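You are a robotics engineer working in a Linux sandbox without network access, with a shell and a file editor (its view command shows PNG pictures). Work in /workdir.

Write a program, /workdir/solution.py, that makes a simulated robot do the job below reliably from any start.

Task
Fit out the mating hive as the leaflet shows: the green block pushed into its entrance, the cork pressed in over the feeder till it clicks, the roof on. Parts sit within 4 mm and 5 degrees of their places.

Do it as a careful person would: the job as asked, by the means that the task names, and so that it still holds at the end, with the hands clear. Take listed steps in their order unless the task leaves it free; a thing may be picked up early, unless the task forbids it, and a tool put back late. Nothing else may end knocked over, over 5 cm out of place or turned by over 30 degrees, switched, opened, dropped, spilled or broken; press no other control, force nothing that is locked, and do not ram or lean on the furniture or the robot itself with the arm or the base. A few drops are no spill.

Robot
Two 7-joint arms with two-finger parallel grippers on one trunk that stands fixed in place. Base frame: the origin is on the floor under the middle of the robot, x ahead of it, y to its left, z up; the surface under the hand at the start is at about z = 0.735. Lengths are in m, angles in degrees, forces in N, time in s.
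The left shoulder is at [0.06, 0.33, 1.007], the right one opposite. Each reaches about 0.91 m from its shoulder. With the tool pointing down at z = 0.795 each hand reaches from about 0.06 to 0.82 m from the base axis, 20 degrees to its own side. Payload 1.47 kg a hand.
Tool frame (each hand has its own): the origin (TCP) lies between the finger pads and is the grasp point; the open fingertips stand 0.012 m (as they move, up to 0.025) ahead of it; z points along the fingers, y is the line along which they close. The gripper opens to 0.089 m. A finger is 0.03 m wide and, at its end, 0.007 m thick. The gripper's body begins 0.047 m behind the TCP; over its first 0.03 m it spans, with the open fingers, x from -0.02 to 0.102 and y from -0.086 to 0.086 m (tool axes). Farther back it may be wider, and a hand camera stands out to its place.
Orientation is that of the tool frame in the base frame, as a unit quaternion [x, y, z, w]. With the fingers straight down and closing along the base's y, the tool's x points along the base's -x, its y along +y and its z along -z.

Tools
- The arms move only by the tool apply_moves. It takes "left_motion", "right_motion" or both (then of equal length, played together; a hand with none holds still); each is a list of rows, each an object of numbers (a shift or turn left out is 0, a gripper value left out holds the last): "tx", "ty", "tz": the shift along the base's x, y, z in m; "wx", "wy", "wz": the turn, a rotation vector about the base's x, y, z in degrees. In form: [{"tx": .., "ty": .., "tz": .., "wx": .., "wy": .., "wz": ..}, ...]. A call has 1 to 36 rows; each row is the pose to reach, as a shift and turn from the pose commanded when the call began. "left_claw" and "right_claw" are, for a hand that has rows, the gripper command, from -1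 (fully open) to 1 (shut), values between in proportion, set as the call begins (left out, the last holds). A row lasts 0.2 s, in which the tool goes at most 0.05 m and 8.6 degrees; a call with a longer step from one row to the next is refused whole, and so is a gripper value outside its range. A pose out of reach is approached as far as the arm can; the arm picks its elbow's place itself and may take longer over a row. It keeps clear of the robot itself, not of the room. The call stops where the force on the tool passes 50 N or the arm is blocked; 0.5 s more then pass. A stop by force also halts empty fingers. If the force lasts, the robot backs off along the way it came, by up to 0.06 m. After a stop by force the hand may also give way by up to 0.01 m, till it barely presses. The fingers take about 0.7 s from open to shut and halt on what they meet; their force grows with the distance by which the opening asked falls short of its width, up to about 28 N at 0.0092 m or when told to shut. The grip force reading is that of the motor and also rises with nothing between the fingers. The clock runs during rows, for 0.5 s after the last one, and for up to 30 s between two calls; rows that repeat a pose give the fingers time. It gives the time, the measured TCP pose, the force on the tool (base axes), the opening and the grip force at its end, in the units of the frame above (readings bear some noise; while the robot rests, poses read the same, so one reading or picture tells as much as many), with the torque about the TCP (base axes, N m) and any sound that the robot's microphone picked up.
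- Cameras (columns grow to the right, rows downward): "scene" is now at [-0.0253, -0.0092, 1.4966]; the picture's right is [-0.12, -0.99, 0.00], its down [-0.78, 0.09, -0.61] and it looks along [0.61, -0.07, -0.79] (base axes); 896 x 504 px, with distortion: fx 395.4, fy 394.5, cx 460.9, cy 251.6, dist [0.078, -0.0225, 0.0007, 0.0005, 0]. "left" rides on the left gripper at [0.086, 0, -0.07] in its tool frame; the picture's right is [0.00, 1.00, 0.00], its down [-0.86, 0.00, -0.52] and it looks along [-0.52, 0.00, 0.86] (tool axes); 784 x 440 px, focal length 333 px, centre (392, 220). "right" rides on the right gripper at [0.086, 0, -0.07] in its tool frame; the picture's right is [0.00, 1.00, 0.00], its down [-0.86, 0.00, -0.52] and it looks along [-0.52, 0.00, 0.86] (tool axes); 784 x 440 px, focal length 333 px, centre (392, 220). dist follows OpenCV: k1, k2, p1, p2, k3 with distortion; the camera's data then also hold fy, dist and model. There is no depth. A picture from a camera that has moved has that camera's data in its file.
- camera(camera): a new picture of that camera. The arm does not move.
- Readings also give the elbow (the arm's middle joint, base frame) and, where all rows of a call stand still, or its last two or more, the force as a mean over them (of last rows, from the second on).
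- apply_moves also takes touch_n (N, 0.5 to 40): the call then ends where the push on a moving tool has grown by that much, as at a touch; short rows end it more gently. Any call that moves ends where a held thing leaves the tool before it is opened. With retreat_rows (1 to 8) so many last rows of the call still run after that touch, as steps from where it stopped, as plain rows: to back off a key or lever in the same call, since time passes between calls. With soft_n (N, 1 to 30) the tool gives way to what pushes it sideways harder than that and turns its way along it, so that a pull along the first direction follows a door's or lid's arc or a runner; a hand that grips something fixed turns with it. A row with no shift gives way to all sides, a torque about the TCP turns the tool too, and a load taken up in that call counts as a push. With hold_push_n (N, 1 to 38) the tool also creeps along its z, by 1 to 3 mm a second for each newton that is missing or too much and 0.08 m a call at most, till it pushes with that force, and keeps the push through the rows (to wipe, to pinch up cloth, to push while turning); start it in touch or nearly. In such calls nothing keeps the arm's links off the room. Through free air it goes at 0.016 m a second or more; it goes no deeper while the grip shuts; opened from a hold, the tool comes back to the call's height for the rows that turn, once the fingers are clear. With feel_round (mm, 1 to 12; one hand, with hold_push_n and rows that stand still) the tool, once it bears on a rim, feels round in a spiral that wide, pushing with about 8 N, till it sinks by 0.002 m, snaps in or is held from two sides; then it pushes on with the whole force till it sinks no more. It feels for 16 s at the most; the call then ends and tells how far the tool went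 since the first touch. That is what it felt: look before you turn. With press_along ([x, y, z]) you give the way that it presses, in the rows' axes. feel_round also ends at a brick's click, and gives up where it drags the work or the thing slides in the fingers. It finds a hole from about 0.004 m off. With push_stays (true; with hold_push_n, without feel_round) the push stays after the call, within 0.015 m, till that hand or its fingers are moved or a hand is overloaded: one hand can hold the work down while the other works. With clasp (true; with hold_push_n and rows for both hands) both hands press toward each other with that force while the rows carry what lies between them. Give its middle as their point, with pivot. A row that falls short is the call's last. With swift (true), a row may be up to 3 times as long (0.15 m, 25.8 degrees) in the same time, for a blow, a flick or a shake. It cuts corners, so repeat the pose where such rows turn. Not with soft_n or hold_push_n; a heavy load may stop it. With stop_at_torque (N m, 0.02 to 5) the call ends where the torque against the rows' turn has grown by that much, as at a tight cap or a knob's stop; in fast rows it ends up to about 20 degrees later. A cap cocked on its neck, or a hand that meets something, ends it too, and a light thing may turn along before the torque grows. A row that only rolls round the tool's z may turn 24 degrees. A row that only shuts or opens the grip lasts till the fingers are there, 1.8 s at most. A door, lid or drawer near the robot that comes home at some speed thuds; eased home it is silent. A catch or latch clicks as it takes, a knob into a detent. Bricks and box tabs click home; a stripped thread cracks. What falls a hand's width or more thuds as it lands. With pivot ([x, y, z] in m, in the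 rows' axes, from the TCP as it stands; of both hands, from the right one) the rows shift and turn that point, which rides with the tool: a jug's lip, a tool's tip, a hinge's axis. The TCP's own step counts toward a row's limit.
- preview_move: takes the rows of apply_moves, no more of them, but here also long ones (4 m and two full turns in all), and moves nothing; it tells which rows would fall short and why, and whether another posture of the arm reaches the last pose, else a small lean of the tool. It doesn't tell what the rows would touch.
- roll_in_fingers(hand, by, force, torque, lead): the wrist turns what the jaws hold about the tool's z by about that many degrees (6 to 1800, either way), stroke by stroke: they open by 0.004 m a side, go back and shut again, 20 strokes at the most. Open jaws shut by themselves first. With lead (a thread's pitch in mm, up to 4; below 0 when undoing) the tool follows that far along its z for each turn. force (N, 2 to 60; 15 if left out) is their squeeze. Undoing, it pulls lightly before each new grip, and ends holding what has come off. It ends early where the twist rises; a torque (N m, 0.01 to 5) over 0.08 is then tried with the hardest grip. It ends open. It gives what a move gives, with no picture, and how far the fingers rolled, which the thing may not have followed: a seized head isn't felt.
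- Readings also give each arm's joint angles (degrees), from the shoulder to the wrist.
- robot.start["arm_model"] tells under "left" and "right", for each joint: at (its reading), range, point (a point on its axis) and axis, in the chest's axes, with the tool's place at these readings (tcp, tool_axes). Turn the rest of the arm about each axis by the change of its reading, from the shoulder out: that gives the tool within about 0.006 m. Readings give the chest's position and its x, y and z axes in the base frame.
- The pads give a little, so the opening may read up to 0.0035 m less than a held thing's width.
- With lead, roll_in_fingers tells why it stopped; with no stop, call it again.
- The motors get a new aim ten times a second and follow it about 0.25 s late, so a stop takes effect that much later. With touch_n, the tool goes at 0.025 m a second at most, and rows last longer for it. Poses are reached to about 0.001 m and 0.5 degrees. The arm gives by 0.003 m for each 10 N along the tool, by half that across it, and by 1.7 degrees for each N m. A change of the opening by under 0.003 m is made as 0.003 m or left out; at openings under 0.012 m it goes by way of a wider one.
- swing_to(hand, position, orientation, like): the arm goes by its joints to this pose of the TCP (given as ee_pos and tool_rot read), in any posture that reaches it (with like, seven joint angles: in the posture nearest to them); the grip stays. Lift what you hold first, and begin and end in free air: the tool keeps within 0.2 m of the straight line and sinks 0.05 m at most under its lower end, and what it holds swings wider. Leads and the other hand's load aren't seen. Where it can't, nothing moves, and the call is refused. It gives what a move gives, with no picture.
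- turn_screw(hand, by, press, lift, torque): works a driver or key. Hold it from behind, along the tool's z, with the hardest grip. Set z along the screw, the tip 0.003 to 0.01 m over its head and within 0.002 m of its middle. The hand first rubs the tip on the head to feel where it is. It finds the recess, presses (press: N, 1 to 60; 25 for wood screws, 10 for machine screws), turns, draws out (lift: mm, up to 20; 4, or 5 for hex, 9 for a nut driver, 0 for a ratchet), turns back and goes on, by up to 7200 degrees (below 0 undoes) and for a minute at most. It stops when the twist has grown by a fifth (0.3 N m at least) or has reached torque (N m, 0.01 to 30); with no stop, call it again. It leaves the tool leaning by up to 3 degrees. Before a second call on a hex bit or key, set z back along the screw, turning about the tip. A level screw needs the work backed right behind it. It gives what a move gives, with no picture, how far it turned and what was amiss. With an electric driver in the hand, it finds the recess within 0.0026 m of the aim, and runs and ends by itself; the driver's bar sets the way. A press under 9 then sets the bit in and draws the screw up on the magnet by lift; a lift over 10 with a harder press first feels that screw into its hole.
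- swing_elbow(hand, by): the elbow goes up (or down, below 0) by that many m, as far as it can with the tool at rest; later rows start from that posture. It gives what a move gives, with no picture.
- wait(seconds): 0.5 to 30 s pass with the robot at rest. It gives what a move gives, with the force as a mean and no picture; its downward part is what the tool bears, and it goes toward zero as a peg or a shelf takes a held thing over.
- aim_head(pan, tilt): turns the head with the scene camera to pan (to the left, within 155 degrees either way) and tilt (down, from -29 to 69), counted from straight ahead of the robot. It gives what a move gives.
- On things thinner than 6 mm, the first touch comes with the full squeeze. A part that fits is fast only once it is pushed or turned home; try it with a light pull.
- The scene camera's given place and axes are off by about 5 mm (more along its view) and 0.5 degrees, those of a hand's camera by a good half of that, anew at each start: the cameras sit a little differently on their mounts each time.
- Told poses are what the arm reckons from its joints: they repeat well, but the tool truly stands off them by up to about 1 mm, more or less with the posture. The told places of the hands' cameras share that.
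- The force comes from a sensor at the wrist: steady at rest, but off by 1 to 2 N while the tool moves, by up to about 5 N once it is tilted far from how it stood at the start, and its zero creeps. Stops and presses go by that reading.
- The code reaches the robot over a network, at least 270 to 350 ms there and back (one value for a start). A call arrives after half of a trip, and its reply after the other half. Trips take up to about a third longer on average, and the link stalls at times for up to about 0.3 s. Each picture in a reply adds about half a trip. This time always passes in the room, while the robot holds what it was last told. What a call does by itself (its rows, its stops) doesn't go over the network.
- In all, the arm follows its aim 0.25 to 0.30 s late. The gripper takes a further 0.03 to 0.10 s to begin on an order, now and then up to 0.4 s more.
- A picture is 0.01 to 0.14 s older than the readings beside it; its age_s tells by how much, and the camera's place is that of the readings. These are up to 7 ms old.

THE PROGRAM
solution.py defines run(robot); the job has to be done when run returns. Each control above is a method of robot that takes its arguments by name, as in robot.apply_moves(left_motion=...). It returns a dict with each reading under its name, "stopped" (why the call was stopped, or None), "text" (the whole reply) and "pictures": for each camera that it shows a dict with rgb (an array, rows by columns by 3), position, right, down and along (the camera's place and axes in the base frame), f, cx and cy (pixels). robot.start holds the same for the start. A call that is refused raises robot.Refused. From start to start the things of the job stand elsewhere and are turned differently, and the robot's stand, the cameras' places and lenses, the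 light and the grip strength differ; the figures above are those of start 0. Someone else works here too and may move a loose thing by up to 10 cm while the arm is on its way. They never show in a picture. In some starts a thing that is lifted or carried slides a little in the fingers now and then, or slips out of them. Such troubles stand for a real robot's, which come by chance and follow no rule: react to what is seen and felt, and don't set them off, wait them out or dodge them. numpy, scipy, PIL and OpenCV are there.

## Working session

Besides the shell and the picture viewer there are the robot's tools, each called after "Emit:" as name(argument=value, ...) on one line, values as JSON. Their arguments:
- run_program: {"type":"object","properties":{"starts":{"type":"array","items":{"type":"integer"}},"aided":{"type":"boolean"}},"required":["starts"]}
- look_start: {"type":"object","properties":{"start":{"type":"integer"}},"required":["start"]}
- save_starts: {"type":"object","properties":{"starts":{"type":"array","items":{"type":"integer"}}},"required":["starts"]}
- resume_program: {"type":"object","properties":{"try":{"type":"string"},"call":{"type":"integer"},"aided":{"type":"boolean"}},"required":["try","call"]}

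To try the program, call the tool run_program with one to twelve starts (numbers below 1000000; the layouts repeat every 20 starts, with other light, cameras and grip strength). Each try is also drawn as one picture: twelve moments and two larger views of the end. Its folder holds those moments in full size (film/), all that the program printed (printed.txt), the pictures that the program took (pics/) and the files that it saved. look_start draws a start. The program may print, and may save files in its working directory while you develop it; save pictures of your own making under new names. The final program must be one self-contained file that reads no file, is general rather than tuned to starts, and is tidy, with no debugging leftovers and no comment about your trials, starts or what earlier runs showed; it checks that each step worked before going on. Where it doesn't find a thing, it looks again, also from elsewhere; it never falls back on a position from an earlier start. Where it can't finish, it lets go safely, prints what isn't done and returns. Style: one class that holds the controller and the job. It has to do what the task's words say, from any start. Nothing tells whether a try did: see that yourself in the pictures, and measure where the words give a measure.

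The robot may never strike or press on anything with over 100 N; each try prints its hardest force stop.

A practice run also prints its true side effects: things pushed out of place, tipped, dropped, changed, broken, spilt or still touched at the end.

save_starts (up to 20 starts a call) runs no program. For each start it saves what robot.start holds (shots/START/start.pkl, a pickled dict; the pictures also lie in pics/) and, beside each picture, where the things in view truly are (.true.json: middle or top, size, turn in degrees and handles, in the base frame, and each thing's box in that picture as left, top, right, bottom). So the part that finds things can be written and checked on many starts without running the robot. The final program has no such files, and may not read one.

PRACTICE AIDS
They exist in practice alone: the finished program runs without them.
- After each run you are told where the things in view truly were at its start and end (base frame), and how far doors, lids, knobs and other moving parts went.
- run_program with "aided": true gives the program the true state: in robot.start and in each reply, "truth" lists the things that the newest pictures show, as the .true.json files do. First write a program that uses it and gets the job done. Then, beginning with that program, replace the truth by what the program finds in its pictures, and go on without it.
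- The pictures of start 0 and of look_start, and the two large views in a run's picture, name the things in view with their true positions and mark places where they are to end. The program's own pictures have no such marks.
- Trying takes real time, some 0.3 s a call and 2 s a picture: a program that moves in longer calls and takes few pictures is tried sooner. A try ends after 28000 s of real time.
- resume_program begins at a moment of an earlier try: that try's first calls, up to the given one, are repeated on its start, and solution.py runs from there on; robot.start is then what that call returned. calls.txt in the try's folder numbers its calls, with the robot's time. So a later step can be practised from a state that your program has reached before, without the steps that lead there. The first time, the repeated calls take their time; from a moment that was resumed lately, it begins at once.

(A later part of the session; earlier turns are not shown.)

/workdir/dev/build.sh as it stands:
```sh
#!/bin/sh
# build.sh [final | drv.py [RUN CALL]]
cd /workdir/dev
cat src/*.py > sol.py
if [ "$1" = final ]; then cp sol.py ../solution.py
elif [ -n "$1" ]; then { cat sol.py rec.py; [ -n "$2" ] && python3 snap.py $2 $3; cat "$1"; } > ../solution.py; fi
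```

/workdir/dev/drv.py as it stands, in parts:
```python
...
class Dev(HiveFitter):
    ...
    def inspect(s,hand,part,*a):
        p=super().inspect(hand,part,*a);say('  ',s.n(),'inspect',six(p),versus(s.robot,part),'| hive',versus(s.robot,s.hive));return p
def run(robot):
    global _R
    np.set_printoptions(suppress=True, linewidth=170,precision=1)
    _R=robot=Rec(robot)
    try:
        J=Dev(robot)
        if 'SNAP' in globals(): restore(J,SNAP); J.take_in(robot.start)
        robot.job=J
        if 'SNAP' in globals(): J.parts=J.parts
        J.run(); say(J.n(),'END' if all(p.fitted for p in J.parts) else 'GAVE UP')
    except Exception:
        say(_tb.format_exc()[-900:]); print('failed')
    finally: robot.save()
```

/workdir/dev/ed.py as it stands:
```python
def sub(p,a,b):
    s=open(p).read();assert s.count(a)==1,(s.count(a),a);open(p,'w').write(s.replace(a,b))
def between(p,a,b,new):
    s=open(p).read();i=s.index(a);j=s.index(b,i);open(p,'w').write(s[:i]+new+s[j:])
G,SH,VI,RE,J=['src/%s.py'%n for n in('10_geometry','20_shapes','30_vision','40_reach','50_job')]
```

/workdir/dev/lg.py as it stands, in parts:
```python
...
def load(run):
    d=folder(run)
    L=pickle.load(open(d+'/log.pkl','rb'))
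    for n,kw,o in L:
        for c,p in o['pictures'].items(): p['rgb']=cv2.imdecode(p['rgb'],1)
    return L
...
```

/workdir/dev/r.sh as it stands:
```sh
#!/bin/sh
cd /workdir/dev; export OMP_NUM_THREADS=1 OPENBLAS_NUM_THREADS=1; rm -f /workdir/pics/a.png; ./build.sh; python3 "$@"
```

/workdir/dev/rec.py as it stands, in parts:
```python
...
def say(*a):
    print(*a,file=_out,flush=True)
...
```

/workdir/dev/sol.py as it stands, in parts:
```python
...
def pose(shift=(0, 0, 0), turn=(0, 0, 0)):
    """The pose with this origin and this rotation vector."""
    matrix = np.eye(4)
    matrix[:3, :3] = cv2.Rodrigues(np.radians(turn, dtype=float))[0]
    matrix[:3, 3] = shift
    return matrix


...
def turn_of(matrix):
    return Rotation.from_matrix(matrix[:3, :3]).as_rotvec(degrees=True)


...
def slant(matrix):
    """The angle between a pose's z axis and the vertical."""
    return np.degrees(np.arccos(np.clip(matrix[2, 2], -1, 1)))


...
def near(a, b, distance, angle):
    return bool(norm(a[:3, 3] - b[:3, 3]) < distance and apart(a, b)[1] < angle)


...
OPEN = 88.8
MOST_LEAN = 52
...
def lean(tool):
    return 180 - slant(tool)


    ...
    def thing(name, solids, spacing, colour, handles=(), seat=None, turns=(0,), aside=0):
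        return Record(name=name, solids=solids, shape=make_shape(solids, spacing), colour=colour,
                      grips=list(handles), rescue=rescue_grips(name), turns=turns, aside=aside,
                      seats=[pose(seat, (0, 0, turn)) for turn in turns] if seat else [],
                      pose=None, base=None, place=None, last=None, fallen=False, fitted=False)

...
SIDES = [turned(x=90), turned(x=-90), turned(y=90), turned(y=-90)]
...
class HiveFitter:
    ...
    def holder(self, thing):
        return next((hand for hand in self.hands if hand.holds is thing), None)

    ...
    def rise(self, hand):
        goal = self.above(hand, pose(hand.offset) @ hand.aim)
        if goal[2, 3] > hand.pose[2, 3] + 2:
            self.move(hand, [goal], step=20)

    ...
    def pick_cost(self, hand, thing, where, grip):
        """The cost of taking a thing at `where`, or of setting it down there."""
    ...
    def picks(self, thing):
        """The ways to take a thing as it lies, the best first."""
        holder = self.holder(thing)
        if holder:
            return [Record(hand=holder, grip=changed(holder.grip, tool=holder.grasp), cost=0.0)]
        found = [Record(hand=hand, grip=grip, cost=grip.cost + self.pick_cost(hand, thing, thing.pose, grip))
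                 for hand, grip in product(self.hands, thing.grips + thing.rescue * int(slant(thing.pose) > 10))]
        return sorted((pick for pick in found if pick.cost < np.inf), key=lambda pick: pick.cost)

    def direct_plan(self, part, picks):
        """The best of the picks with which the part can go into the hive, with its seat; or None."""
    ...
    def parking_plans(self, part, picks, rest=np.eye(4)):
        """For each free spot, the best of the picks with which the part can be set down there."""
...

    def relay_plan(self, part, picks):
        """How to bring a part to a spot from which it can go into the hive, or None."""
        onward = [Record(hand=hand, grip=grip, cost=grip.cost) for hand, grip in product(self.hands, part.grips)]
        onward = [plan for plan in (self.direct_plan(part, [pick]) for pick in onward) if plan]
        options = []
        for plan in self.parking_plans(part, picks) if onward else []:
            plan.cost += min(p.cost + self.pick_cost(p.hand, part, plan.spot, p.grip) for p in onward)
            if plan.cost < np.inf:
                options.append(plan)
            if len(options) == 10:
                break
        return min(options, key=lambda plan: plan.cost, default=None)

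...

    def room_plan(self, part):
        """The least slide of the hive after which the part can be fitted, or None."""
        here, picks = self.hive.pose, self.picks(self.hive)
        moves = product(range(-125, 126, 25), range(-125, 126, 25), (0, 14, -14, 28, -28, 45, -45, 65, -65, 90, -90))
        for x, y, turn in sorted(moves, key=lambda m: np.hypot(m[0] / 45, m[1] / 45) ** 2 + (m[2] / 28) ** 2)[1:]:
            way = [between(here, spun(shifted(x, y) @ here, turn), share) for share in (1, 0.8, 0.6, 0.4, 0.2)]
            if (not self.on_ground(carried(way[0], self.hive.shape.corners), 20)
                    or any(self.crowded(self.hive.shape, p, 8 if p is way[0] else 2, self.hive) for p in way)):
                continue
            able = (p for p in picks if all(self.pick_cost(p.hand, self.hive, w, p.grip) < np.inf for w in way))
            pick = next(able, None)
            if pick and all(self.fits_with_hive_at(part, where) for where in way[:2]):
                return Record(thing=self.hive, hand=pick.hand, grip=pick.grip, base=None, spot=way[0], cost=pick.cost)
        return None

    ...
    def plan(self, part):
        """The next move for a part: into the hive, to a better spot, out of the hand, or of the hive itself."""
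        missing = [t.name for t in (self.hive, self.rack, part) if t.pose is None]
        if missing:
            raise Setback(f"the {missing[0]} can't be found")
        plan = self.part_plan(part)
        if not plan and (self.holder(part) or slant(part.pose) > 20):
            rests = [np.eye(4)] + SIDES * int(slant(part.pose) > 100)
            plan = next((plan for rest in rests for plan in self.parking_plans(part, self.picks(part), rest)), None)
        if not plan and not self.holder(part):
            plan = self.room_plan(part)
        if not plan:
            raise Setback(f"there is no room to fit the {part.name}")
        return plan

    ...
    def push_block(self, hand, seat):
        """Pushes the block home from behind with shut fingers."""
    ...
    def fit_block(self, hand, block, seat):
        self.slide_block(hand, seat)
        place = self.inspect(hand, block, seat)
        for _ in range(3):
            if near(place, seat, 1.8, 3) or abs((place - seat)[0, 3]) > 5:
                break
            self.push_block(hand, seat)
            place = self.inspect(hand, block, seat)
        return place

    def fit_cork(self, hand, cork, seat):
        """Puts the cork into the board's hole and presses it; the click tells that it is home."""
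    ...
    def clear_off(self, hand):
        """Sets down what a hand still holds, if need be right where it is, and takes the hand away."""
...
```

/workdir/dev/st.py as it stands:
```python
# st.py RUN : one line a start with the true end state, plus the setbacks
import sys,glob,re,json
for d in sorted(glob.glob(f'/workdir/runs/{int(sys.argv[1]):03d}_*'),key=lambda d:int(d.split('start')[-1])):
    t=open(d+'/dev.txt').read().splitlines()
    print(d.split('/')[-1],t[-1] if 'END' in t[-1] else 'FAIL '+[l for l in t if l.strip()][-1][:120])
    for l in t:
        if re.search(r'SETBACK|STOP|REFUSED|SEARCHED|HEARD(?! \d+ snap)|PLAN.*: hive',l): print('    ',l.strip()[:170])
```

```bash
cd /workdir/dev; python3 - <<'E'
from ed import *
sub(J,"thing.rescue * int(slant(thing.pose) > 10))]","thing.rescue * thing.fallen)]")
between(J,"    def relay_plan(","    def room_plan(",'''    def relay_plan(self, part, picks, onward, rest=np.eye(4)):
        """How to set a part down, turned as `rest`, where one of the onward picks can take it over; or None."""
        onward = [pick for pick in onward if lean(rest @ pick.grip.tool) < MOST_LEAN]
        options = []
        for plan in self.parking_plans(part, picks, rest) if onward else []:
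            plan.cost += min(p.cost + self.pick_cost(p.hand, part, plan.spot, p.grip) for p in onward)
            if plan.cost < np.inf:
                options.append(plan)
            if len(options) == 10:
                break
        return min(options, key=lambda plan: plan.cost, default=None)

    def all_picks(self, grips):
        return [Record(hand=hand, grip=grip, cost=grip.cost) for hand, grip in product(self.hands, grips)]

    def part_plan(self, part):
        """How to bring a part into the hive, or else to a spot from which it can go there; or None."""
        picks = self.picks(part)
        onward = (self.direct_plan(part, [pick]) for pick in self.all_picks(part.grips))
        return self.direct_plan(part, picks) or self.relay_plan(part, picks, filter(None, onward))

    def righting_plan(self, part):
        """How to stand a held or fallen part upright on the table, if need be by way of its side; or None."""
        picks = self.picks(part)
        onward = self.all_picks(grip for grip in part.rescue if lean(grip.tool) < MOST_LEAN)
        plans = chain(self.parking_plans(part, picks), (self.relay_plan(part, picks, onward, rest) for rest in SIDES))
        return next(filter(None, plans), None)

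''')
between(J,"        if not plan and (self.holder(part) or slant(part.pose) > 20):","        if not plan and not self.holder(part):",'''        if not plan and (self.holder(part) or part.fallen):
            plan = self.righting_plan(part)
''')
sub(J,"        plans = chain(","        plans = itertools_chain(")
sub(J,'''        plans = itertools_chain(self.parking_plans(part, picks), (self.relay_plan(part, picks, onward, rest) for rest in SIDES))
        return next(filter(None, plans), None)
''','''        by_side = (self.relay_plan(part, picks, onward, rest) for rest in SIDES)
        return next(self.parking_plans(part, picks), None) or next(filter(None, by_side), None)
''')
sub(J,'''            self.push_block(hand, seat)
            place = self.inspect(hand, block, seat)
''','''            self.push_block(hand, seat)
            before, place = place, self.inspect(hand, block, seat)
            if near(place, before, 1.5, 5):
                break
''')
s=open('drv.py').read()
s=s.replace("        J=Dev(robot)","        J=globals().get('Drop',Dev)(robot)")
open('drv.py','w').write(s)
E
cat > drop0.py <<'E'

class Drop(Dev):
    """opens the fingers once at a random moment of a carry"""
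    def __init__(s,robot):
        super().__init__(robot);s.dropped=[]
        s.rng=np.random.default_rng(SALT+int(np.asarray(robot.start['pictures']['scene']['rgb'],int).sum()%100000) if robot.start.get('pictures') else SALT)
        s.pending=None
    def take(s,hand,thing,grip):
        r=super().take(hand,thing,grip)
        if r and thing.seats and thing.name not in s.dropped:
            s.dropped.append(thing.name)
            if s.rng.random()<CHANCE.get(thing.name[:5],0): s.pending=s.rng.random()*1.15-0.15
        return r
    def travel(s,hand,goal,opening=None):
        if s.pending is None or not hand.holds: return super().travel(hand,goal,opening)
        share,s.pending=s.pending,None
        s.rise(hand)
        R=s.robot;real=R.apply_moves
        def split(**kw):
            del R.apply_moves
            key=hand.side+'_motion';rows=kw[key];k=max(0,int(share*len(rows)))
            P=[np.eye(4)]+[pose([r[c] for c in('tx','ty','tz')],[r[c] for c in('wx','wy','wz')]) for r in rows]
            if k: real(**{key:rows[:k]})
            rest=[dict(zip(('tx','ty','tz','wx','wy','wz'),np.r_[(p-P[k])[:3,3],turn_of(p@inv(P[k]))].tolist())) for p in P[k+1:k+4]]
            real(**{key:rest,hand.side+'_claw':float(1-2*min(hand.grip.width+12,OPEN)/OPEN)})
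            o=dict(real(**{key:[dict(tx=0)]*3,hand.side+'_claw':1.0}));o['stopped']='the held thing left the tool'
            say('   DROPPED',hand.holds.name,'row',k,'of',len(rows));return o
        R.apply_moves=split
        super().travel(hand,goal,opening)
    def install(s,part):
        try: super().install(part)
        except Setback as e:
            say('!! SETBACK GIVE UP',part.name,e)
            for h in s.hands: s.clear_off(h)
E
cat > dropbuild.sh <<'E'
#!/bin/sh
# dropbuild.sh SALT "dict(...)" [RUN CALL]
cd /workdir/dev
{ cat drv.py drop0.py; echo "SALT=$1"; echo "CHANCE=$2"; } > drop.py; ./build.sh drop.py $3 $4
E
chmod +x dropbuild.sh
sed -i "s/r'SETBACK|STOP/r'DROPPED|PIN|SETBACK|STOP/" st.py
./dropbuild.sh 1 "dict(block=.4,exclu=1,feede=.6,frame=.4,board=.6,cork=.6,roof=.6)"; ./r.sh t3.py 3 9
```

```text
3 blk L30 2.9| exr R0 0.5| fer L*0 1.8| fer R0 0.8| fr1 R15 1.2| fr2 R15 1.1| fr3 R30 1.8| fr4 L0 5.6| bod R0 0.7| cok L*0 1.5| cok R0 0.8| rof R0 0.5| 6s
9 blk R*8 2.8| blk L16 2.0| exr R0 0.4| fer R0 0.8| fr1 R0 0.8| fr2 R0 0.8| fr3 R0 0.8| fr4 R0 2.2| bod R15 2.5| cok R0 0.8| rof R0 0.5| 6s
```

Emit:
run_program(starts=[7,9,13,17,19], aided=true)

```text
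start 7: the program ran to its end; ended at 2846 s after 846 calls; force stops 0; side effects: porch hive crown was dropped, not set down; porch hive roof was dropped, not set down; porch hive feeder was dropped, not set down; picture: runs/018_start7/film.png
truly, at the start (base frame, m): hive box middle [0.5, -0.178, 0.798], turned -92.0 degrees; wax frame middle [0.53, 0.194, 0.801], turned -90.0 degrees; wax frame middle [0.53, 0.152, 0.801], turned -90.0 degrees; wax frame middle [0.53, 0.11, 0.801], turned -90.0 degrees; wax frame middle [0.53, 0.068, 0.801], turned -90.0 degrees; queen excluder middle [0.53, 0.022, 0.796], turned -90.0 degrees; feeder tub middle [0.37, 0.177, 0.786], turned 26.0 degrees; entrance block middle [0.362, 0.314, 0.746], turned -129.0 degrees; crown board middle [0.32, -0.209, 0.747], turned -88.0 degrees; hive roof middle [0.465, -0.512, 0.776], turned 140.0 degrees; cork middle [0.296, -0.029, 0.747], turned -144.0 degrees
truly, at the end (base frame, m): hive box middle [0.502, -0.178, 0.798], turned -91.0 degrees; entrance block middle [0.451, -0.142, 0.758], turned -91.0 degrees; crown board middle [0.523, -0.179, 0.865], turned -91.0 degrees; hive roof middle [0.262, -0.172, 0.775], turned -95.0 degrees; cork middle [0.522, -0.256, 0.865], turned 135.0 degrees

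start 9: the program ran to its end; ended at 1478 s after 538 calls; force stops 0; side effects: porch hive roof is still touched; picture: runs/018_start9/film.png
truly, at the start (base frame, m): hive box middle [0.458, -0.287, 0.798], turned -97.0 degrees; wax frame middle [0.48, 0.144, 0.801], turned -90.0 degrees; wax frame middle [0.48, 0.102, 0.801], turned -90.0 degrees; wax frame middle [0.48, 0.06, 0.801], turned -90.0 degrees; wax frame middle [0.48, 0.018, 0.801], turned -90.0 degrees; queen excluder middle [0.48, -0.028, 0.796], turned -90.0 degrees; feeder tub middle [0.333, 0.175, 0.786], turned 153.0 degrees; entrance block middle [0.363, -0.038, 0.746], turned 80.0 degrees; crown board middle [0.268, -0.24, 0.747], turned -84.0 degrees; hive roof middle [0.596, -0.559, 0.776], turned -18.0 degrees; cork middle [0.301, 0.085, 0.747], turned -108.0 degrees; hive leaflet middle [0.714, -0.184, 0.868], turned -102.0 degrees
truly, at the end (base frame, m): hive box middle [0.46, -0.288, 0.798], turned -97.0 degrees; wax frame middle [0.557, -0.128, 0.789], turned -95.0 degrees; entrance block middle [0.414, -0.248, 0.758], turned -97.0 degrees; crown board middle [0.481, -0.29, 0.865], turned -97.0 degrees; hive roof middle [0.224, -0.291, 0.776], turned -82.0 degrees; cork middle [0.472, -0.366, 0.865], turned -127.0 degrees

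start 13: the program ran to its end; ended at 1839 s after 723 calls; force stops 0; side effects: porch hive cork is still touched; picture: runs/018_start13/film.png
truly, at the start (base frame, m): hive box middle [0.545, -0.095, 0.798], turned -97.0 degrees; wax frame middle [0.58, 0.244, 0.801], turned -90.0 degrees; wax frame middle [0.58, 0.202, 0.801], turned -90.0 degrees; wax frame middle [0.58, 0.16, 0.801], turned -90.0 degrees; wax frame middle [0.58, 0.118, 0.801], turned -90.0 degrees; queen excluder middle [0.58, 0.072, 0.796], turned -90.0 degrees; feeder tub middle [0.604, 0.366, 0.786], turned 47.0 degrees; entrance block middle [0.395, 0.026, 0.746], turned 26.0 degrees; crown board middle [0.374, -0.186, 0.747], turned -88.0 degrees; hive roof middle [0.591, -0.459, 0.776], turned 90.0 degrees; cork middle [0.353, 0.136, 0.747], turned -40.0 degrees
truly, at the end (base frame, m): hive box middle [0.567, -0.098, 0.798], turned -99.0 degrees; wax frame middle [0.599, -0.019, 0.803], turned -99.0 degrees; wax frame middle [0.58, 0.202, 0.801], turned -90.0 degrees; wax frame middle [0.58, 0.16, 0.801], turned -90.0 degrees; wax frame middle [0.58, 0.118, 0.801], turned -90.0 degrees; queen excluder middle [0.591, -0.127, 0.86], turned -9.0 degrees; feeder tub middle [0.604, 0.366, 0.786], turned 47.0 degrees; crown board middle [0.481, -0.073, 0.793], turned -99.0 degrees; hive roof middle [0.592, -0.459, 0.776], turned 90.0 degrees; cork middle [0.353, 0.136, 0.747], turned -40.0 degrees
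failed

start 17: the program ran to its end; ended at 1740 s after 631 calls; force stops 0; side effects: none; picture: runs/018_start17/film.png
truly, at the start (base frame, m): hive box middle [0.484, -0.295, 0.798], turned -81.0 degrees; wax frame middle [0.48, 0.144, 0.801], turned -90.0 degrees; wax frame middle [0.48, 0.102, 0.801], turned -90.0 degrees; wax frame middle [0.48, 0.06, 0.801], turned -90.0 degrees; wax frame middle [0.48, 0.018, 0.801], turned -90.0 degrees; queen excluder middle [0.48, -0.028, 0.796], turned -90.0 degrees; feeder tub middle [0.305, 0.141, 0.786], turned -172.0 degrees; entrance block middle [0.334, -0.076, 0.746], turned 158.0 degrees; crown board middle [0.282, -0.282, 0.747], turned -101.0 degrees; hive roof middle [0.402, -0.638, 0.776], turned 4.0 degrees; cork middle [0.259, 0.036, 0.747], turned 109.0 degrees; hive leaflet middle [0.72, -0.338, 0.868], turned -95.0 degrees
truly, at the end (base frame, m): hive box middle [0.505, -0.293, 0.798], turned -83.0 degrees; wax frame middle [0.303, -0.08, 0.743], turned 179.0 degrees; wax frame middle [0.454, -0.067, 0.765], turned -106.0 degrees; wax frame middle [0.522, -0.275, 0.803], turned -83.0 degrees; wax frame middle [0.519, -0.242, 0.803], turned 97.0 degrees; queen excluder middle [0.519, -0.095, 0.742], turned -90.0 degrees; feeder tub middle [0.534, -0.365, 0.798], turned -83.0 degrees; entrance block middle [0.45, -0.266, 0.758], turned -83.0 degrees; crown board middle [0.282, -0.282, 0.747], turned -101.0 degrees; hive roof middle [0.402, -0.638, 0.776], turned 4.0 degrees; cork middle [0.259, 0.036, 0.747], turned 109.0 degrees
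failed

start 19: the program ran to its end; ended at 1407 s after 570 calls; force stops 0; side effects: none; picture: runs/018_start19/film.png
truly, at the start (base frame, m): hive box middle [0.534, -0.173, 0.798], turned -84.0 degrees; wax frame middle [0.53, 0.244, 0.801], turned -90.0 degrees; wax frame middle [0.53, 0.202, 0.801], turned -90.0 degrees; wax frame middle [0.53, 0.16, 0.801], turned -90.0 degrees; wax frame middle [0.53, 0.118, 0.801], turned -90.0 degrees; queen excluder middle [0.53, 0.072, 0.796], turned -90.0 degrees; feeder tub middle [0.365, 0.217, 0.786], turned -21.0 degrees; entrance block middle [0.344, 0.081, 0.746], turned -12.0 degrees; crown board middle [0.324, -0.139, 0.747], turned -93.0 degrees; hive roof middle [0.43, -0.434, 0.776], turned -19.0 degrees; cork middle [0.618, -0.014, 0.747], turned 90.0 degrees; hive leaflet middle [0.805, -0.153, 0.868], turned -87.0 degrees
truly, at the end (base frame, m): hive box middle [0.537, -0.221, 0.798], turned -84.0 degrees; queen excluder middle [0.534, -0.054, 0.737], turned -153.0 degrees; feeder tub middle [0.566, -0.295, 0.798], turned -84.0 degrees; entrance block middle [0.479, -0.193, 0.758], turned -84.0 degrees; crown board middle [0.557, -0.219, 0.865], turned -83.0 degrees; hive roof middle [0.558, -0.219, 0.888], turned -84.0 degrees; cork middle [0.566, -0.296, 0.865], turned 143.0 degrees
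```

```bash
cd /workdir/dev; python3 st.py 18 | grep -v "slipped out" | cut -c1-175
```

```text
018_start7 FAIL 846 t2846 GAVE UP
     HEARD 22 thud
     DROPPED block row 0 of 24
     41 t138 PIN block [359.3 320.1 785. ] [359.6 319.5 734.9 | 0.4 -1.3 -135.8] slant 1 err 0.5 -0.3 -0.1 yaw 0.2 tilt 0 cpu 7
     DROPPED excluder row 4 of 7
     89 t270 PIN excluder [ 528.  -126.5  785. ] [544.8 -77.5 893.1 | -20.8 51.5 73.8] slant 51 err -1.2 1.1 0.0 yaw 0.0 tilt 51 cpu 11
     HEARD 116 thud
     DROPPED feeder row 8 of 17
     134 t391 PIN feeder [ 355.2 -191.3  785. ] [338.4 -140.8 790.4 | 88.7 17.6 17.8] slant 90 err -1.0 0.2 -0.6 yaw 0.6 tilt 90 cpu 8
     HEARD 212 thud
     DROPPED frame 3 row 1 of 8
     231 t623 PIN frame 3 [528.4 105.4 785. ] [529.9 103.7 853.1 | -0.1 -0.3 78.0] slant 0 err 0.1 -0.2 0.1 yaw -0.0 tilt 0 cpu 9
     HEARD 276 thud
     DROPPED board row 1 of 4
     294 t779 PIN board [ 286.2 -195.3  785. ] [284.9 -191.5 735.1 | -0.1 0.2 -101.5] slant 0 err -1.1 0.5 0.1 yaw 0.5 tilt 0 cpu 7
     DROPPED roof row 16 of 19
     368 t968 PIN roof [ 262.9 -186.3  785. ] None cpu 8
     375 t992 PIN roof [ 390.3 -176.3  785. ] None cpu 11
     391 t1061 PIN roof [ 261.8 -174.5  785. ] None cpu 8
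     398 t1085 PIN roof [ 390.3 -176.3  785. ] None cpu 11
     414 t1160 PIN roof [ 260.  -174.1  785. ] None cpu 8
     421 t1184 PIN roof [ 390.3 -176.3  785. ] None cpu 10
     !! SETBACK 421 the roof can't be found
     438 t1243 PIN roof [ 260.2 -185.5  785. ] None cpu 8
     445 t1267 PIN roof [ 390.3 -176.3  785. ] None cpu 9
     461 t1334 PIN roof [ 260.1 -172.1  785. ] None cpu 8
     468 t1358 PIN roof [ 390.3 -176.3  785. ] None cpu 10
     485 t1431 PIN roof [ 258.9 -175.4  785. ] None cpu 8
     492 t1455 PIN roof [ 390.3 -176.3  785. ] None cpu 9
     !! SETBACK 492 the roof can't be found
     509 t1511 PIN roof [ 262.9 -184.8  785. ] None cpu 7
     516 t1534 PIN roof [ 390.3 -176.3  785. ] None cpu 9
     532 t1605 PIN roof [ 263.  -173.2  785. ] None cpu 9
     539 t1630 PIN roof [ 390.3 -176.3  785. ] None cpu 11
     555 t1704 PIN roof [ 259.4 -171.7  785. ] None cpu 8
     562 t1728 PIN roof [ 390.3 -176.3  785. ] None cpu 10
     !! SETBACK 562 the roof can't be found
     580 t1787 PIN roof [ 263.7 -188.   785. ] None cpu 8
     587 t1811 PIN roof [ 390.3 -176.3  785. ] None cpu 10
     603 t1880 PIN roof [ 262.5 -174.7  785. ] None cpu 9
     610 t1905 PIN roof [ 390.3 -176.3  785. ] None cpu 10
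     626 t1976 PIN roof [ 262.1 -172.2  785. ] None cpu 8
     633 t2000 PIN roof [ 390.3 -176.3  785. ] None cpu 10
     !! SETBACK 633 the roof can't be found
     650 t2058 PIN roof [ 264.2 -181.6  785. ] None cpu 8
     657 t2082 PIN roof [ 390.3 -176.3  785. ] None cpu 10
     674 t2154 PIN roof [ 260.6 -176.2  785. ] None cpu 8
     681 t2178 PIN roof [ 390.3 -176.3  785. ] None cpu 12
     697 t2252 PIN roof [ 263.2 -172.5  785. ] None cpu 9
     704 t2277 PIN roof [ 390.3 -176.3  785. ] None cpu 11
     !! SETBACK 704 the roof can't be found
     721 t2336 PIN roof [ 261.5 -179.3  785. ] None cpu 8
     728 t2360 PIN roof [ 390.3 -176.3  785. ] None cpu 11
     745 t2434 PIN roof [ 261.1 -179.2  785. ] None cpu 8
     752 t2458 PIN roof [ 390.3 -176.3  785. ] None cpu 10
     768 t2530 PIN roof [ 261.7 -174.9  785. ] None cpu 8
     775 t2554 PIN roof [ 390.3 -176.3  785. ] None cpu 10
     !! SETBACK 775 the roof can't be found
     792 t2612 PIN roof [ 262.3 -181.1  785. ] None cpu 8
     799 t2636 PIN roof [ 390.3 -176.3  785. ] None cpu 10
     815 t2708 PIN roof [ 261.6 -174.9  785. ] None cpu 8
     822 t2732 PIN roof [ 390.3 -176.3  785. ] None cpu 10
     838 t2806 PIN roof [ 261.7 -173.   785. ] None cpu 8
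     845 t2830 PIN roof [ 390.3 -176.3  785. ] None cpu 11
     !! SETBACK 845 the roof can't be found
     !! SETBACK GIVE UP roof the roof can't be found
018_start9 FAIL 538 t1478 GAVE UP
     DROPPED excluder row 8 of 9
     77 t227 PIN excluder [ 481.6 -264.   785. ] [503.3 -247.1 886.0 | -56.0 -18.3 -85.6] slant 53 err 0.8 -1.4 0.0 yaw -0.0 tilt 53 cpu 10
     !! SETBACK 96 the excluder doesn't sit right
     113 t322 PIN excluder [ 473.4 -338.4  785. ] [475.0 -336.8 849.6 | 0.2 0.1 -97.2] slant 0 err 1.1 -0.6 0.1 yaw -0.2 tilt 0 cpu 10
     HEARD 173 thud
     DROPPED frame 2 row 5 of 10
     191 t506 PIN frame 2 [ 556.3 -130.3  785. ] [605.7 -133.4 795.7 | 64.8 59.1 69.4] slant 81 err 1.5 -0.2 -0.8 yaw -0.1 tilt 81 cpu 9
     !! SETBACK 191 there is no room to fit the frame 2
     !! SETBACK 202 there is no room to fit the frame 2
     !! SETBACK 213 there is no room to fit the frame 2
     !! SETBACK 224 there is no room to fit the frame 2
     !! SETBACK 235 there is no room to fit the frame 2
     !! SETBACK 246 there is no room to fit the frame 2
     !! SETBACK 257 there is no room to fit the frame 2
     !! SETBACK GIVE UP frame 2 there is no room to fit the frame 2
     HEARD 265 thud
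     DROPPED frame 3 row 0 of 10
     285 t807 PIN frame 3 [483.  102.1 785. ] [479.6 103.4 848.3 | 0.2 0.0 90.8] slant 0 err -0.5 0.5 -0.7 yaw -0.2 tilt 0 cpu 9
     HEARD 314 thud
     DROPPED frame 4 row 8 of 10
     332 t932 PIN frame 4 [ 488.4 -140.1  785. ] [488.0 -140.8 830.4 | 0.1 0.1 -95.5] slant 0 err 1.0 -0.7 -0.6 yaw 0.5 tilt 0 cpu 11
     HEARD 386 thud
     DROPPED cork row 2 of 16
     411 t1123 PIN cork [322.2  27.8 785. ] [321.3 28.0 733.1 | -1.8 0.7 -51.8] slant 2 err -0.4 0.3 -1.9 yaw 9.2 tilt 0 cpu 6
     DROPPED roof row 10 of 12
     464 t1257 PIN roof [ 235.5 -287.5  785. ] None cpu 7
     471 t1280 PIN roof [ 352.6 -274.1  785. ] [206.3 -295.2 811.7 | 104.6 120.7 28.8] slant 153 err 0.7 -1.7 -0.8 yaw 0.1 tilt 153 cpu 9
     !! SETBACK 471 there is no room to fit the roof
     !! SETBACK 482 there is no room to fit the roof
     !! SETBACK 493 there is no room to fit the roof
     !! SETBACK 504 there is no room to fit the roof
     !! SETBACK 515 there is no room to fit the roof
     !! SETBACK 526 there is no room to fit the roof
     !! SETBACK 537 there is no room to fit the roof
     !! SETBACK GIVE UP roof there is no room to fit the roof
018_start13 FAIL ValueError: matmul: Input operand 0 does not have enough dimensions (has 0, gufunc core with signature (n?,k),(k,m?)->(n
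     DROPPED excluder row 6 of 7
     71 t207 PIN excluder [ 584.8 -121.9  785. ] [617.8 -128.4 909.0 | 38.1 31.3 75.7] slant 46 err 0.6 5.3 10.0 yaw -81.0 tilt 90 cpu 11
     !! SETBACK 74 the excluder isn't where it was
     91 t270 PIN excluder [ 584. -129.  785.] None cpu 10
     107 t340 PIN excluder [ 582.9 -126.7  785. ] None cpu 10
     126 t414 PIN excluder [ 581.5 -129.1  785. ] [538.2 -106.0 835.7 | -26.1 -82.6 -27.8] slant 86 err -0.6 -8.3 -31.3 yaw -12.2 tilt 90 cpu 10
     !! SETBACK 126 there is no room to fit the excluder
     !! SETBACK 140 there is no room to fit the excluder
     !! SETBACK 154 there is no room to fit the excluder
     !! SETBACK 168 there is no room to fit the excluder
     !! SETBACK 182 there is no room to fit the excluder
     !! SETBACK 196 there is no room to fit the excluder
     !! SETBACK GIVE UP excluder there is no room to fit the excluder
     !! SETBACK 200 there is no room to fit the feeder
     !! SETBACK 211 there is no room to fit the feeder
     !! SETBACK 225 there is no room to fit the feeder
     !! SETBACK 239 there is no room to fit the feeder
     !! SETBACK 254 there is no room to fit the feeder
     !! SETBACK 268 there is no room to fit the feeder
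     !! SETBACK 282 there is no room to fit the feeder
     !! SETBACK 296 there is no room to fit the feeder
     !! SETBACK GIVE UP feeder there is no room to fit the feeder
     !! SETBACK 300 there is no room to fit the frame 1
     !! SETBACK 311 there is no room to fit the frame 1
     !! SETBACK 325 there is no room to fit the frame 1
     !! SETBACK 339 there is no room to fit the frame 1
     !! SETBACK 354 there is no room to fit the frame 1
     !! SETBACK 368 there is no room to fit the frame 1
     !! SETBACK 382 there is no room to fit the frame 1
     !! SETBACK 396 there is no room to fit the frame 1
     !! SETBACK GIVE UP frame 1 there is no room to fit the frame 1
     !! SETBACK 400 there is no room to fit the frame 2
     !! SETBACK 410 there is no room to fit the frame 2
     !! SETBACK 424 there is no room to fit the frame 2
     !! SETBACK 439 there is no room to fit the frame 2
     !! SETBACK 453 there is no room to fit the frame 2
     !! SETBACK 467 there is no room to fit the frame 2
     !! SETBACK 481 there is no room to fit the frame 2
     !! SETBACK 495 there is no room to fit the frame 2
     !! SETBACK GIVE UP frame 2 there is no room to fit the frame 2
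     !! SETBACK 499 there is no room to fit the frame 3
     !! SETBACK 509 there is no room to fit the frame 3
     !! SETBACK 523 there is no room to fit the frame 3
     !! SETBACK 538 there is no room to fit the frame 3
     !! SETBACK 552 there is no room to fit the frame 3
     !! SETBACK 566 there is no room to fit the frame 3
     !! SETBACK 580 there is no room to fit the frame 3
     !! SETBACK 594 there is no room to fit the frame 3
     !! SETBACK GIVE UP frame 3 there is no room to fit the frame 3
     !! SETBACK 641 the hive isn't where it was
     REFUSED 651 swing_to it found no way there; nothing moved
     !! SETBACK 651 the arm doesn't get there
     !! SETBACK 652 the hand met something on its way
     !! SETBACK 653 the hand met something on its way
     HEARD 654 thud
     STOP 654 stopped in row 9 (right hand): the held thing left the tool; the commanded pose is now the measured one
     674 t1701 PIN board [ 427.8 -291.2  785. ] [427.3 -291.4 735.0 | 0.4 0.5 29.6] slant 1 err 0.4 0.5 -0.0 yaw 0.6 tilt 0 cpu 8
     !! SETBACK 682 the hive isn't where it was
     !! SETBACK 692 the hive isn't where it was
     !! SETBACK 703 the hive isn't where it was
     !! SETBACK GIVE UP board the hive isn't where it was
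     !! SETBACK 708 the hive can't be found
018_start17 FAIL TypeError: can't multiply sequence by non-int of type 'numpy.bool'
     HEARD 23 thud
     DROPPED block row 3 of 24
     47 t143 PIN block [ 348.8 -104.5  785. ] [348.1 -105.8 734.5 | 1.0 -0.2 136.8] slant 1 err 0.2 -0.9 -0.5 yaw -0.2 tilt 0 cpu 8
     HEARD 106 thud
     DROPPED excluder row 3 of 9
     127 t354 PIN excluder [ 514.8 -109.5  785. ] [517.4 -43.9 747.8 | -63.3 -65.8 -71.1] slant 84 err 1.0 -0.0 0.3 yaw -4.6 tilt 84 cpu 8
     !! SETBACK 127 there is no room to fit the excluder
     !! SETBACK 141 there is no room to fit the excluder
     !! SETBACK 155 there is no room to fit the excluder
     !! SETBACK 169 there is no room to fit the excluder
     !! SETBACK 183 there is no room to fit the excluder
     !! SETBACK 197 there is no room to fit the excluder
     !! SETBACK 211 there is no room to fit the excluder
     !! SETBACK GIVE UP excluder there is no room to fit the excluder
     HEARD 237 thud
     DROPPED frame 1 row 1 of 10
     258 t736 PIN frame 1 [ 361.1 -103.2  785. ] [343.2 -172.4 742.7 | 60.0 -74.1 60.8] slant 89 err 1.0 -0.5 -0.8 yaw 11.8 tilt 89 cpu 8
     !! SETBACK 271 the frame 1 can't be set down there
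     HEARD 272 thud
     STOP 272 stopped in row 4 (left hand): the held thing left the tool; the commanded pose is now the measured one
     295 t842 PIN frame 1 [ 409.9 -145.2  785. ] [390.6 -101.9 743.0 | -50.8 -78.6 -51.5] slant 89 err 1.2 0.3 -0.5 yaw -7.8 tilt 89 cpu 8
     REFUSED 306 swing_to it found no way there; nothing moved
     !! SETBACK 306 the arm doesn't get there
     !! SETBACK 317 the arm doesn't get there
     REFUSED 321 swing_to it found no way there; nothing moved
     !! SETBACK 321 the arm doesn't get there
     !! SETBACK 333 the arm doesn't get there
     !! SETBACK 344 the arm doesn't get there
     !! SETBACK GIVE UP frame 1 the arm doesn't get there
     STOP 371 stopped in row 6 (right hand): the held thing left the tool; the commanded pose is now the measured one
     389 t1085 PIN frame 2 [ 525.4 -267.3  785. ] [524.0 -275.0 851.4 | 0.3 -0.3 97.4] slant 0 err 1.0 0.3 0.4 yaw 0.4 tilt 0 cpu 11
     DROPPED frame 3 row 8 of 10
     444 t1220 PIN frame 3 [ 512.  -268.4  785. ] [523.1 -315.9 866.8 | 74.8 -56.7 77.8] slant 85 err 1.3 -0.1 0.3 yaw -0.2 tilt 84 cpu 12
     STOP 461 stopped in row 26 (right hand): the held thing left the tool; the commanded pose is now the measured one
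     486 t1332 PIN frame 3 [324.2 169.  785. ] [322.4 217.2 742.4 | -69.4 68.4 70.1] slant 89 err 0.1 0.2 -1.1 yaw -7.5 tilt 89 cpu 8
     HEARD 510 thud
     STOP 510 stopped in row 8 (right hand): the held thing left the tool; the commanded pose is now the measured one
     530 t1465 PIN frame 1 [455.1 -63.6 785. ] [457.7 -108.6 749.6 | 79.9 -90.2 63.1] slant 110 err 1.3 0.4 0.4 yaw -0.8 tilt 110 cpu 9
     537 t1500 PIN frame 3 [ 381.7 -126.9  785. ] [428.1 -111.8 762.1 | -108.5 -0.5 -111.8] slant 86 err 1.3 0.3 0.6 yaw 0.0 tilt 86 cpu 8
     DROPPED frame 4 row 2 of 10
     611 t1680 PIN frame 4 [ 432.9 -122.9  785. ] [424.1 -166.0 742.7 | 74.5 -91.5 50.8] slant 112 err 1.0 -0.2 0.3 yaw 0.0 tilt 112 cpu 10
018_start19 FAIL 570 t1407 GAVE UP
     HEARD 22 thud
     DROPPED block row 0 of 11
     41 t140 PIN block [345.8  76.3 785. ] [343.4 75.8 734.7 | 1.0 -0.2 4.0] slant 1 err -0.7 0.6 -0.3 yaw -0.0 tilt 0 cpu 7
     HEARD 70 thud
     DROPPED excluder row 3 of 9
     88 t271 PIN excluder [532.5 -46.2 785. ] [535.0 -48.3 838.4 | 5.6 -4.7 103.1] slant 6 err 0.8 1.3 1.2 yaw 0.2 tilt 7 cpu 9
     88 t271 PLAN excluder : hive right lean 0 cost 0.2 to [558.1 -218.6 735.4 | 0.1 -0.0 -83.7] cpu 5
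     !! SETBACK 101 the excluder isn't where it was
     118 t359 PIN excluder [532.7 -52.8 785. ] [541.0 -103.8 736.0 | 74.1 -66.1 73.7] slant 90 err 1.3 1.4 -0.9 yaw -10.7 tilt 90 cpu 8
     !! SETBACK 118 there is no room to fit the excluder
     !! SETBACK 132 there is no room to fit the excluder
     !! SETBACK 146 there is no room to fit the excluder
     !! SETBACK 160 there is no room to fit the excluder
     !! SETBACK 174 there is no room to fit the excluder
     !! SETBACK 189 there is no room to fit the excluder
     !! SETBACK GIVE UP excluder there is no room to fit the excluder
     HEARD 244 thud
     DROPPED frame 2 row 10 of 11
     265 t711 PIN frame 2 [ 547.4 -175.9  785. ] [552.1 -173.7 863.9 | 1.9 -3.4 -88.6] slant 3 err 0.9 1.5 -0.0 yaw 0.4 tilt 3 cpu 12
     !! SETBACK 324 the frame 2 doesn't go into its place
     REFUSED 329 swing_to it found no way there; nothing moved
     !! SETBACK 329 the arm doesn't get there
     REFUSED 332 swing_to it found no way there; nothing moved
     !! SETBACK 332 the arm doesn't get there
     HEARD 435 thud
     DROPPED board row 2 of 5
     456 t1127 PIN board [ 383.2 -175.9  785. ] [383.9 -174.9 741.0 | 4.7 -4.7 -89.2] slant 6 err 1.6 1.1 -0.1 yaw -0.2 tilt 6 cpu 9
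     HEARD 509 thud
     DROPPED cork row 0 of 8
     527 t1300 PIN cork [606.4 -27.5 785. ] [607.4 -28.3 733.5 | 1.4 0.2 158.8] slant 1 err 0.6 1.7 -1.5 yaw -7.2 tilt 0 cpu 8
```

```bash
cd /workdir/dev
cat kin.py; python3 - <<'E'
import pickle,json
d=pickle.load(open('/workdir/shots/0/start.pkl','rb'))
for s in ('left','right'):
    m=d['arm_model'][s]
    print(s,json.dumps(m,default=lambda x:x.tolist())[:1800])
print([k for k in d])
E
tail -12 ../runs/018_start13/dev.txt; tail -12 ../runs/018_start17/dev.txt
```

```text
import numpy as np
from scipy.spatial.transform import Rotation as Rot
class Arm:
    def __init__(s,m,chest):
        s.at=np.radians(m['at']); s.lo,s.hi=np.radians(m['range']).T
        s.pt=np.array(m['point'])+chest; s.ax=np.array(m['axis']); s.ax/=np.linalg.norm(s.ax,axis=1)[:,None]
        s.tcp=np.array(m['tcp'])+chest; s.R=np.array(m['tool_axes']).T
        s.K=np.cross(np.eye(3),s.ax[:,None,:]); s.K2=s.K@s.K
    def fk(s,q):
        d=(q-s.at)[:,None,None]; T=np.eye(3)+np.sin(d)*s.K+(1-np.cos(d))*s.K2
        R=np.eye(3);t=np.zeros(3);P=np.empty((7,3));A=np.empty((7,3))
        for i in range(7):
            P[i]=R@s.pt[i]+t;A[i]=R@s.ax[i]; R=R@T[i]; t=P[i]-R@s.pt[i]
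        return R@s.tcp+t,R@s.R,P,A
    def ik(s,p,R,q,margin=8,n=60):
        q=q.copy(); m=np.radians(margin)
        for k in range(n):
            t,Q,P,A=s.fk(q)
            e=np.r_[p-t,0.3*Rot.from_matrix(R@Q.T).as_rotvec()]
            if np.linalg.norm(e)<5e-4:return q
            J=np.vstack([np.cross(A,t-P).T,0.3*A.T])
            dq=J.T@np.linalg.solve(J@J.T+1e-3*np.eye(6),e)
            q=np.clip(q+dq*min(1,0.5/np.abs(dq).max()),s.lo+m,s.hi-m)
        return None
left {"at": [52.33, -9.88, -23.08, 115.47, -3.98, 73.66, -149.31], "range": [[-175.0, 175.0], [-116.0, 118.0], [-175.0, 175.0], [-3.0, 181.0], [-175.0, 175.0], [-95.0, 178.0], [-175.0, 175.0]], "point": [[0.06, 0.33, 0.0], [0.06, 0.33, 0.0], [0.0293, 0.3698, 0.2887], [0.0746, 0.3447, 0.2969], [0.3787, 0.1705, 0.2748], [0.3787, 0.1705, 0.2748], [0.4441, 0.1317, 0.1779]], "axis": [[0.0, 0.0, -1.0], [0.7916, 0.6111, 0.0], [0.1049, -0.1358, -0.9852], [0.4922, 0.8679, -0.0673], [-0.8252, 0.4899, 0.2811], [0.5103, 0.86, -0.0007], [0.0002, 0.0007, 1.0]], "slides": [false, false, false, false, false, false, false], "tcp": [0.4441, 0.1316, 0.0281], "tool_axes": [[-1.0, -0.0002, 0.0002], [-0.0002, 1.0, -0.0007], [-0.0002, -0.0007, -1.0]]}
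right {"at": [77.55, -37.51, -46.38, 127.42, -26.53, 81.41, -137.97], "range": [[-175.0, 175.0], [-116.0, 118.0], [-175.0, 175.0], [-3.0, 181.0], [-175.0, 175.0], [-95.0, 178.0], [-175.0, 175.0]], "point": [[0.06, -0.33, 0.0], [0.06, -0.33, 0.0], [0.0215, -0.5042, 0.2324], [0.0648, -0.4844, 0.2545], [0.3473, -0.2765, 0.2723], [0.3473, -0.2765, 0.2723], [0.4039, -0.2256, 0.1753]], "axis": [[0.0, 0.0, 1.0], [-0.9765, 0.2156, 0.0], [-0.1313, -0.5946, 0.7932], [-0.5498, 0.7095, 0.4408], [0.7349, 0.6617, -0.1484], [-0.6692, 0.7431, -0.0009], [0.0014, 0.0001, -1.0]], "slides": [false, false, false, false, false, false, false], "tcp": [0.4041, -0.2256, 0.0255], "tool_axes": [[-1.0, 0.0005, -0.0014], [0.0005, 1.0, 0.0001], [0.0014, 0.0001, -1.0]]}
['stopped', 'text', 'time_s', 'left_ee_pos', 'left_tool_rot', 'left_contact_force', 'left_wrist_torque', 'left_grip_width', 'left_finger_force', 'left_joint angles', 'left_elbow', 'right_ee_pos', 'right_tool_rot', 'right_contact_force', 'right_wrist_torque', 'right_grip_width', 'right_finger_force', 'right_joint angles', 'right_elbow', 'chest position', 'chest axes', 'head pan, tilt', 'pictures', 'arm_model']
    ~~~~~~~~~~~~~~^^^^^^^^^^^^^^^^^
  File "solution.py", line 1614, in carry_out
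    self.fit(plan.hand, plan.seat)
    ~~~~~~~~^^^^^^^^^^^^^^^^^^^^^^
  File "solution.py", line 1576, in fit
    place = seat = self.fit_cork(hand, part, seat)
                   ~~~~~~~~~~~~~^^^^^^^^^^^^^^^^^^
  File "solution.py", line 1561, in fit_cork
    place, self.clicked = board.place @ inv(board.seats[0]) @ seat, False
                          ~~~~~~~~~~~~^~~~~~~~~~~~~~~~~~~~~
ValueError: matmul: Input operand 0 does not have enough dimensions (has 0, gufunc core with signature (n?,k),(k,m?)->(n?,m?) requires 1)

  File "solution.py", line 1735, in plan
    t0=_tm.process_time();p=super().plan(part)
                            ~~~~~~~~~~~~^^^^^^
  File "solution.py", line 1395, in plan
    plan = self.part_plan(part)
  File "solution.py", line 1357, in part_plan
    picks = self.picks(part)
  File "solution.py", line 1295, in picks
    for hand, grip in product(self.hands, thing.grips + thing.rescue * thing.fallen)]
                                                        ~~~~~~~~~~~~~^~~~~~~~~~~~~~
TypeError: can't multiply sequence by non-int of type 'numpy.bool'
```

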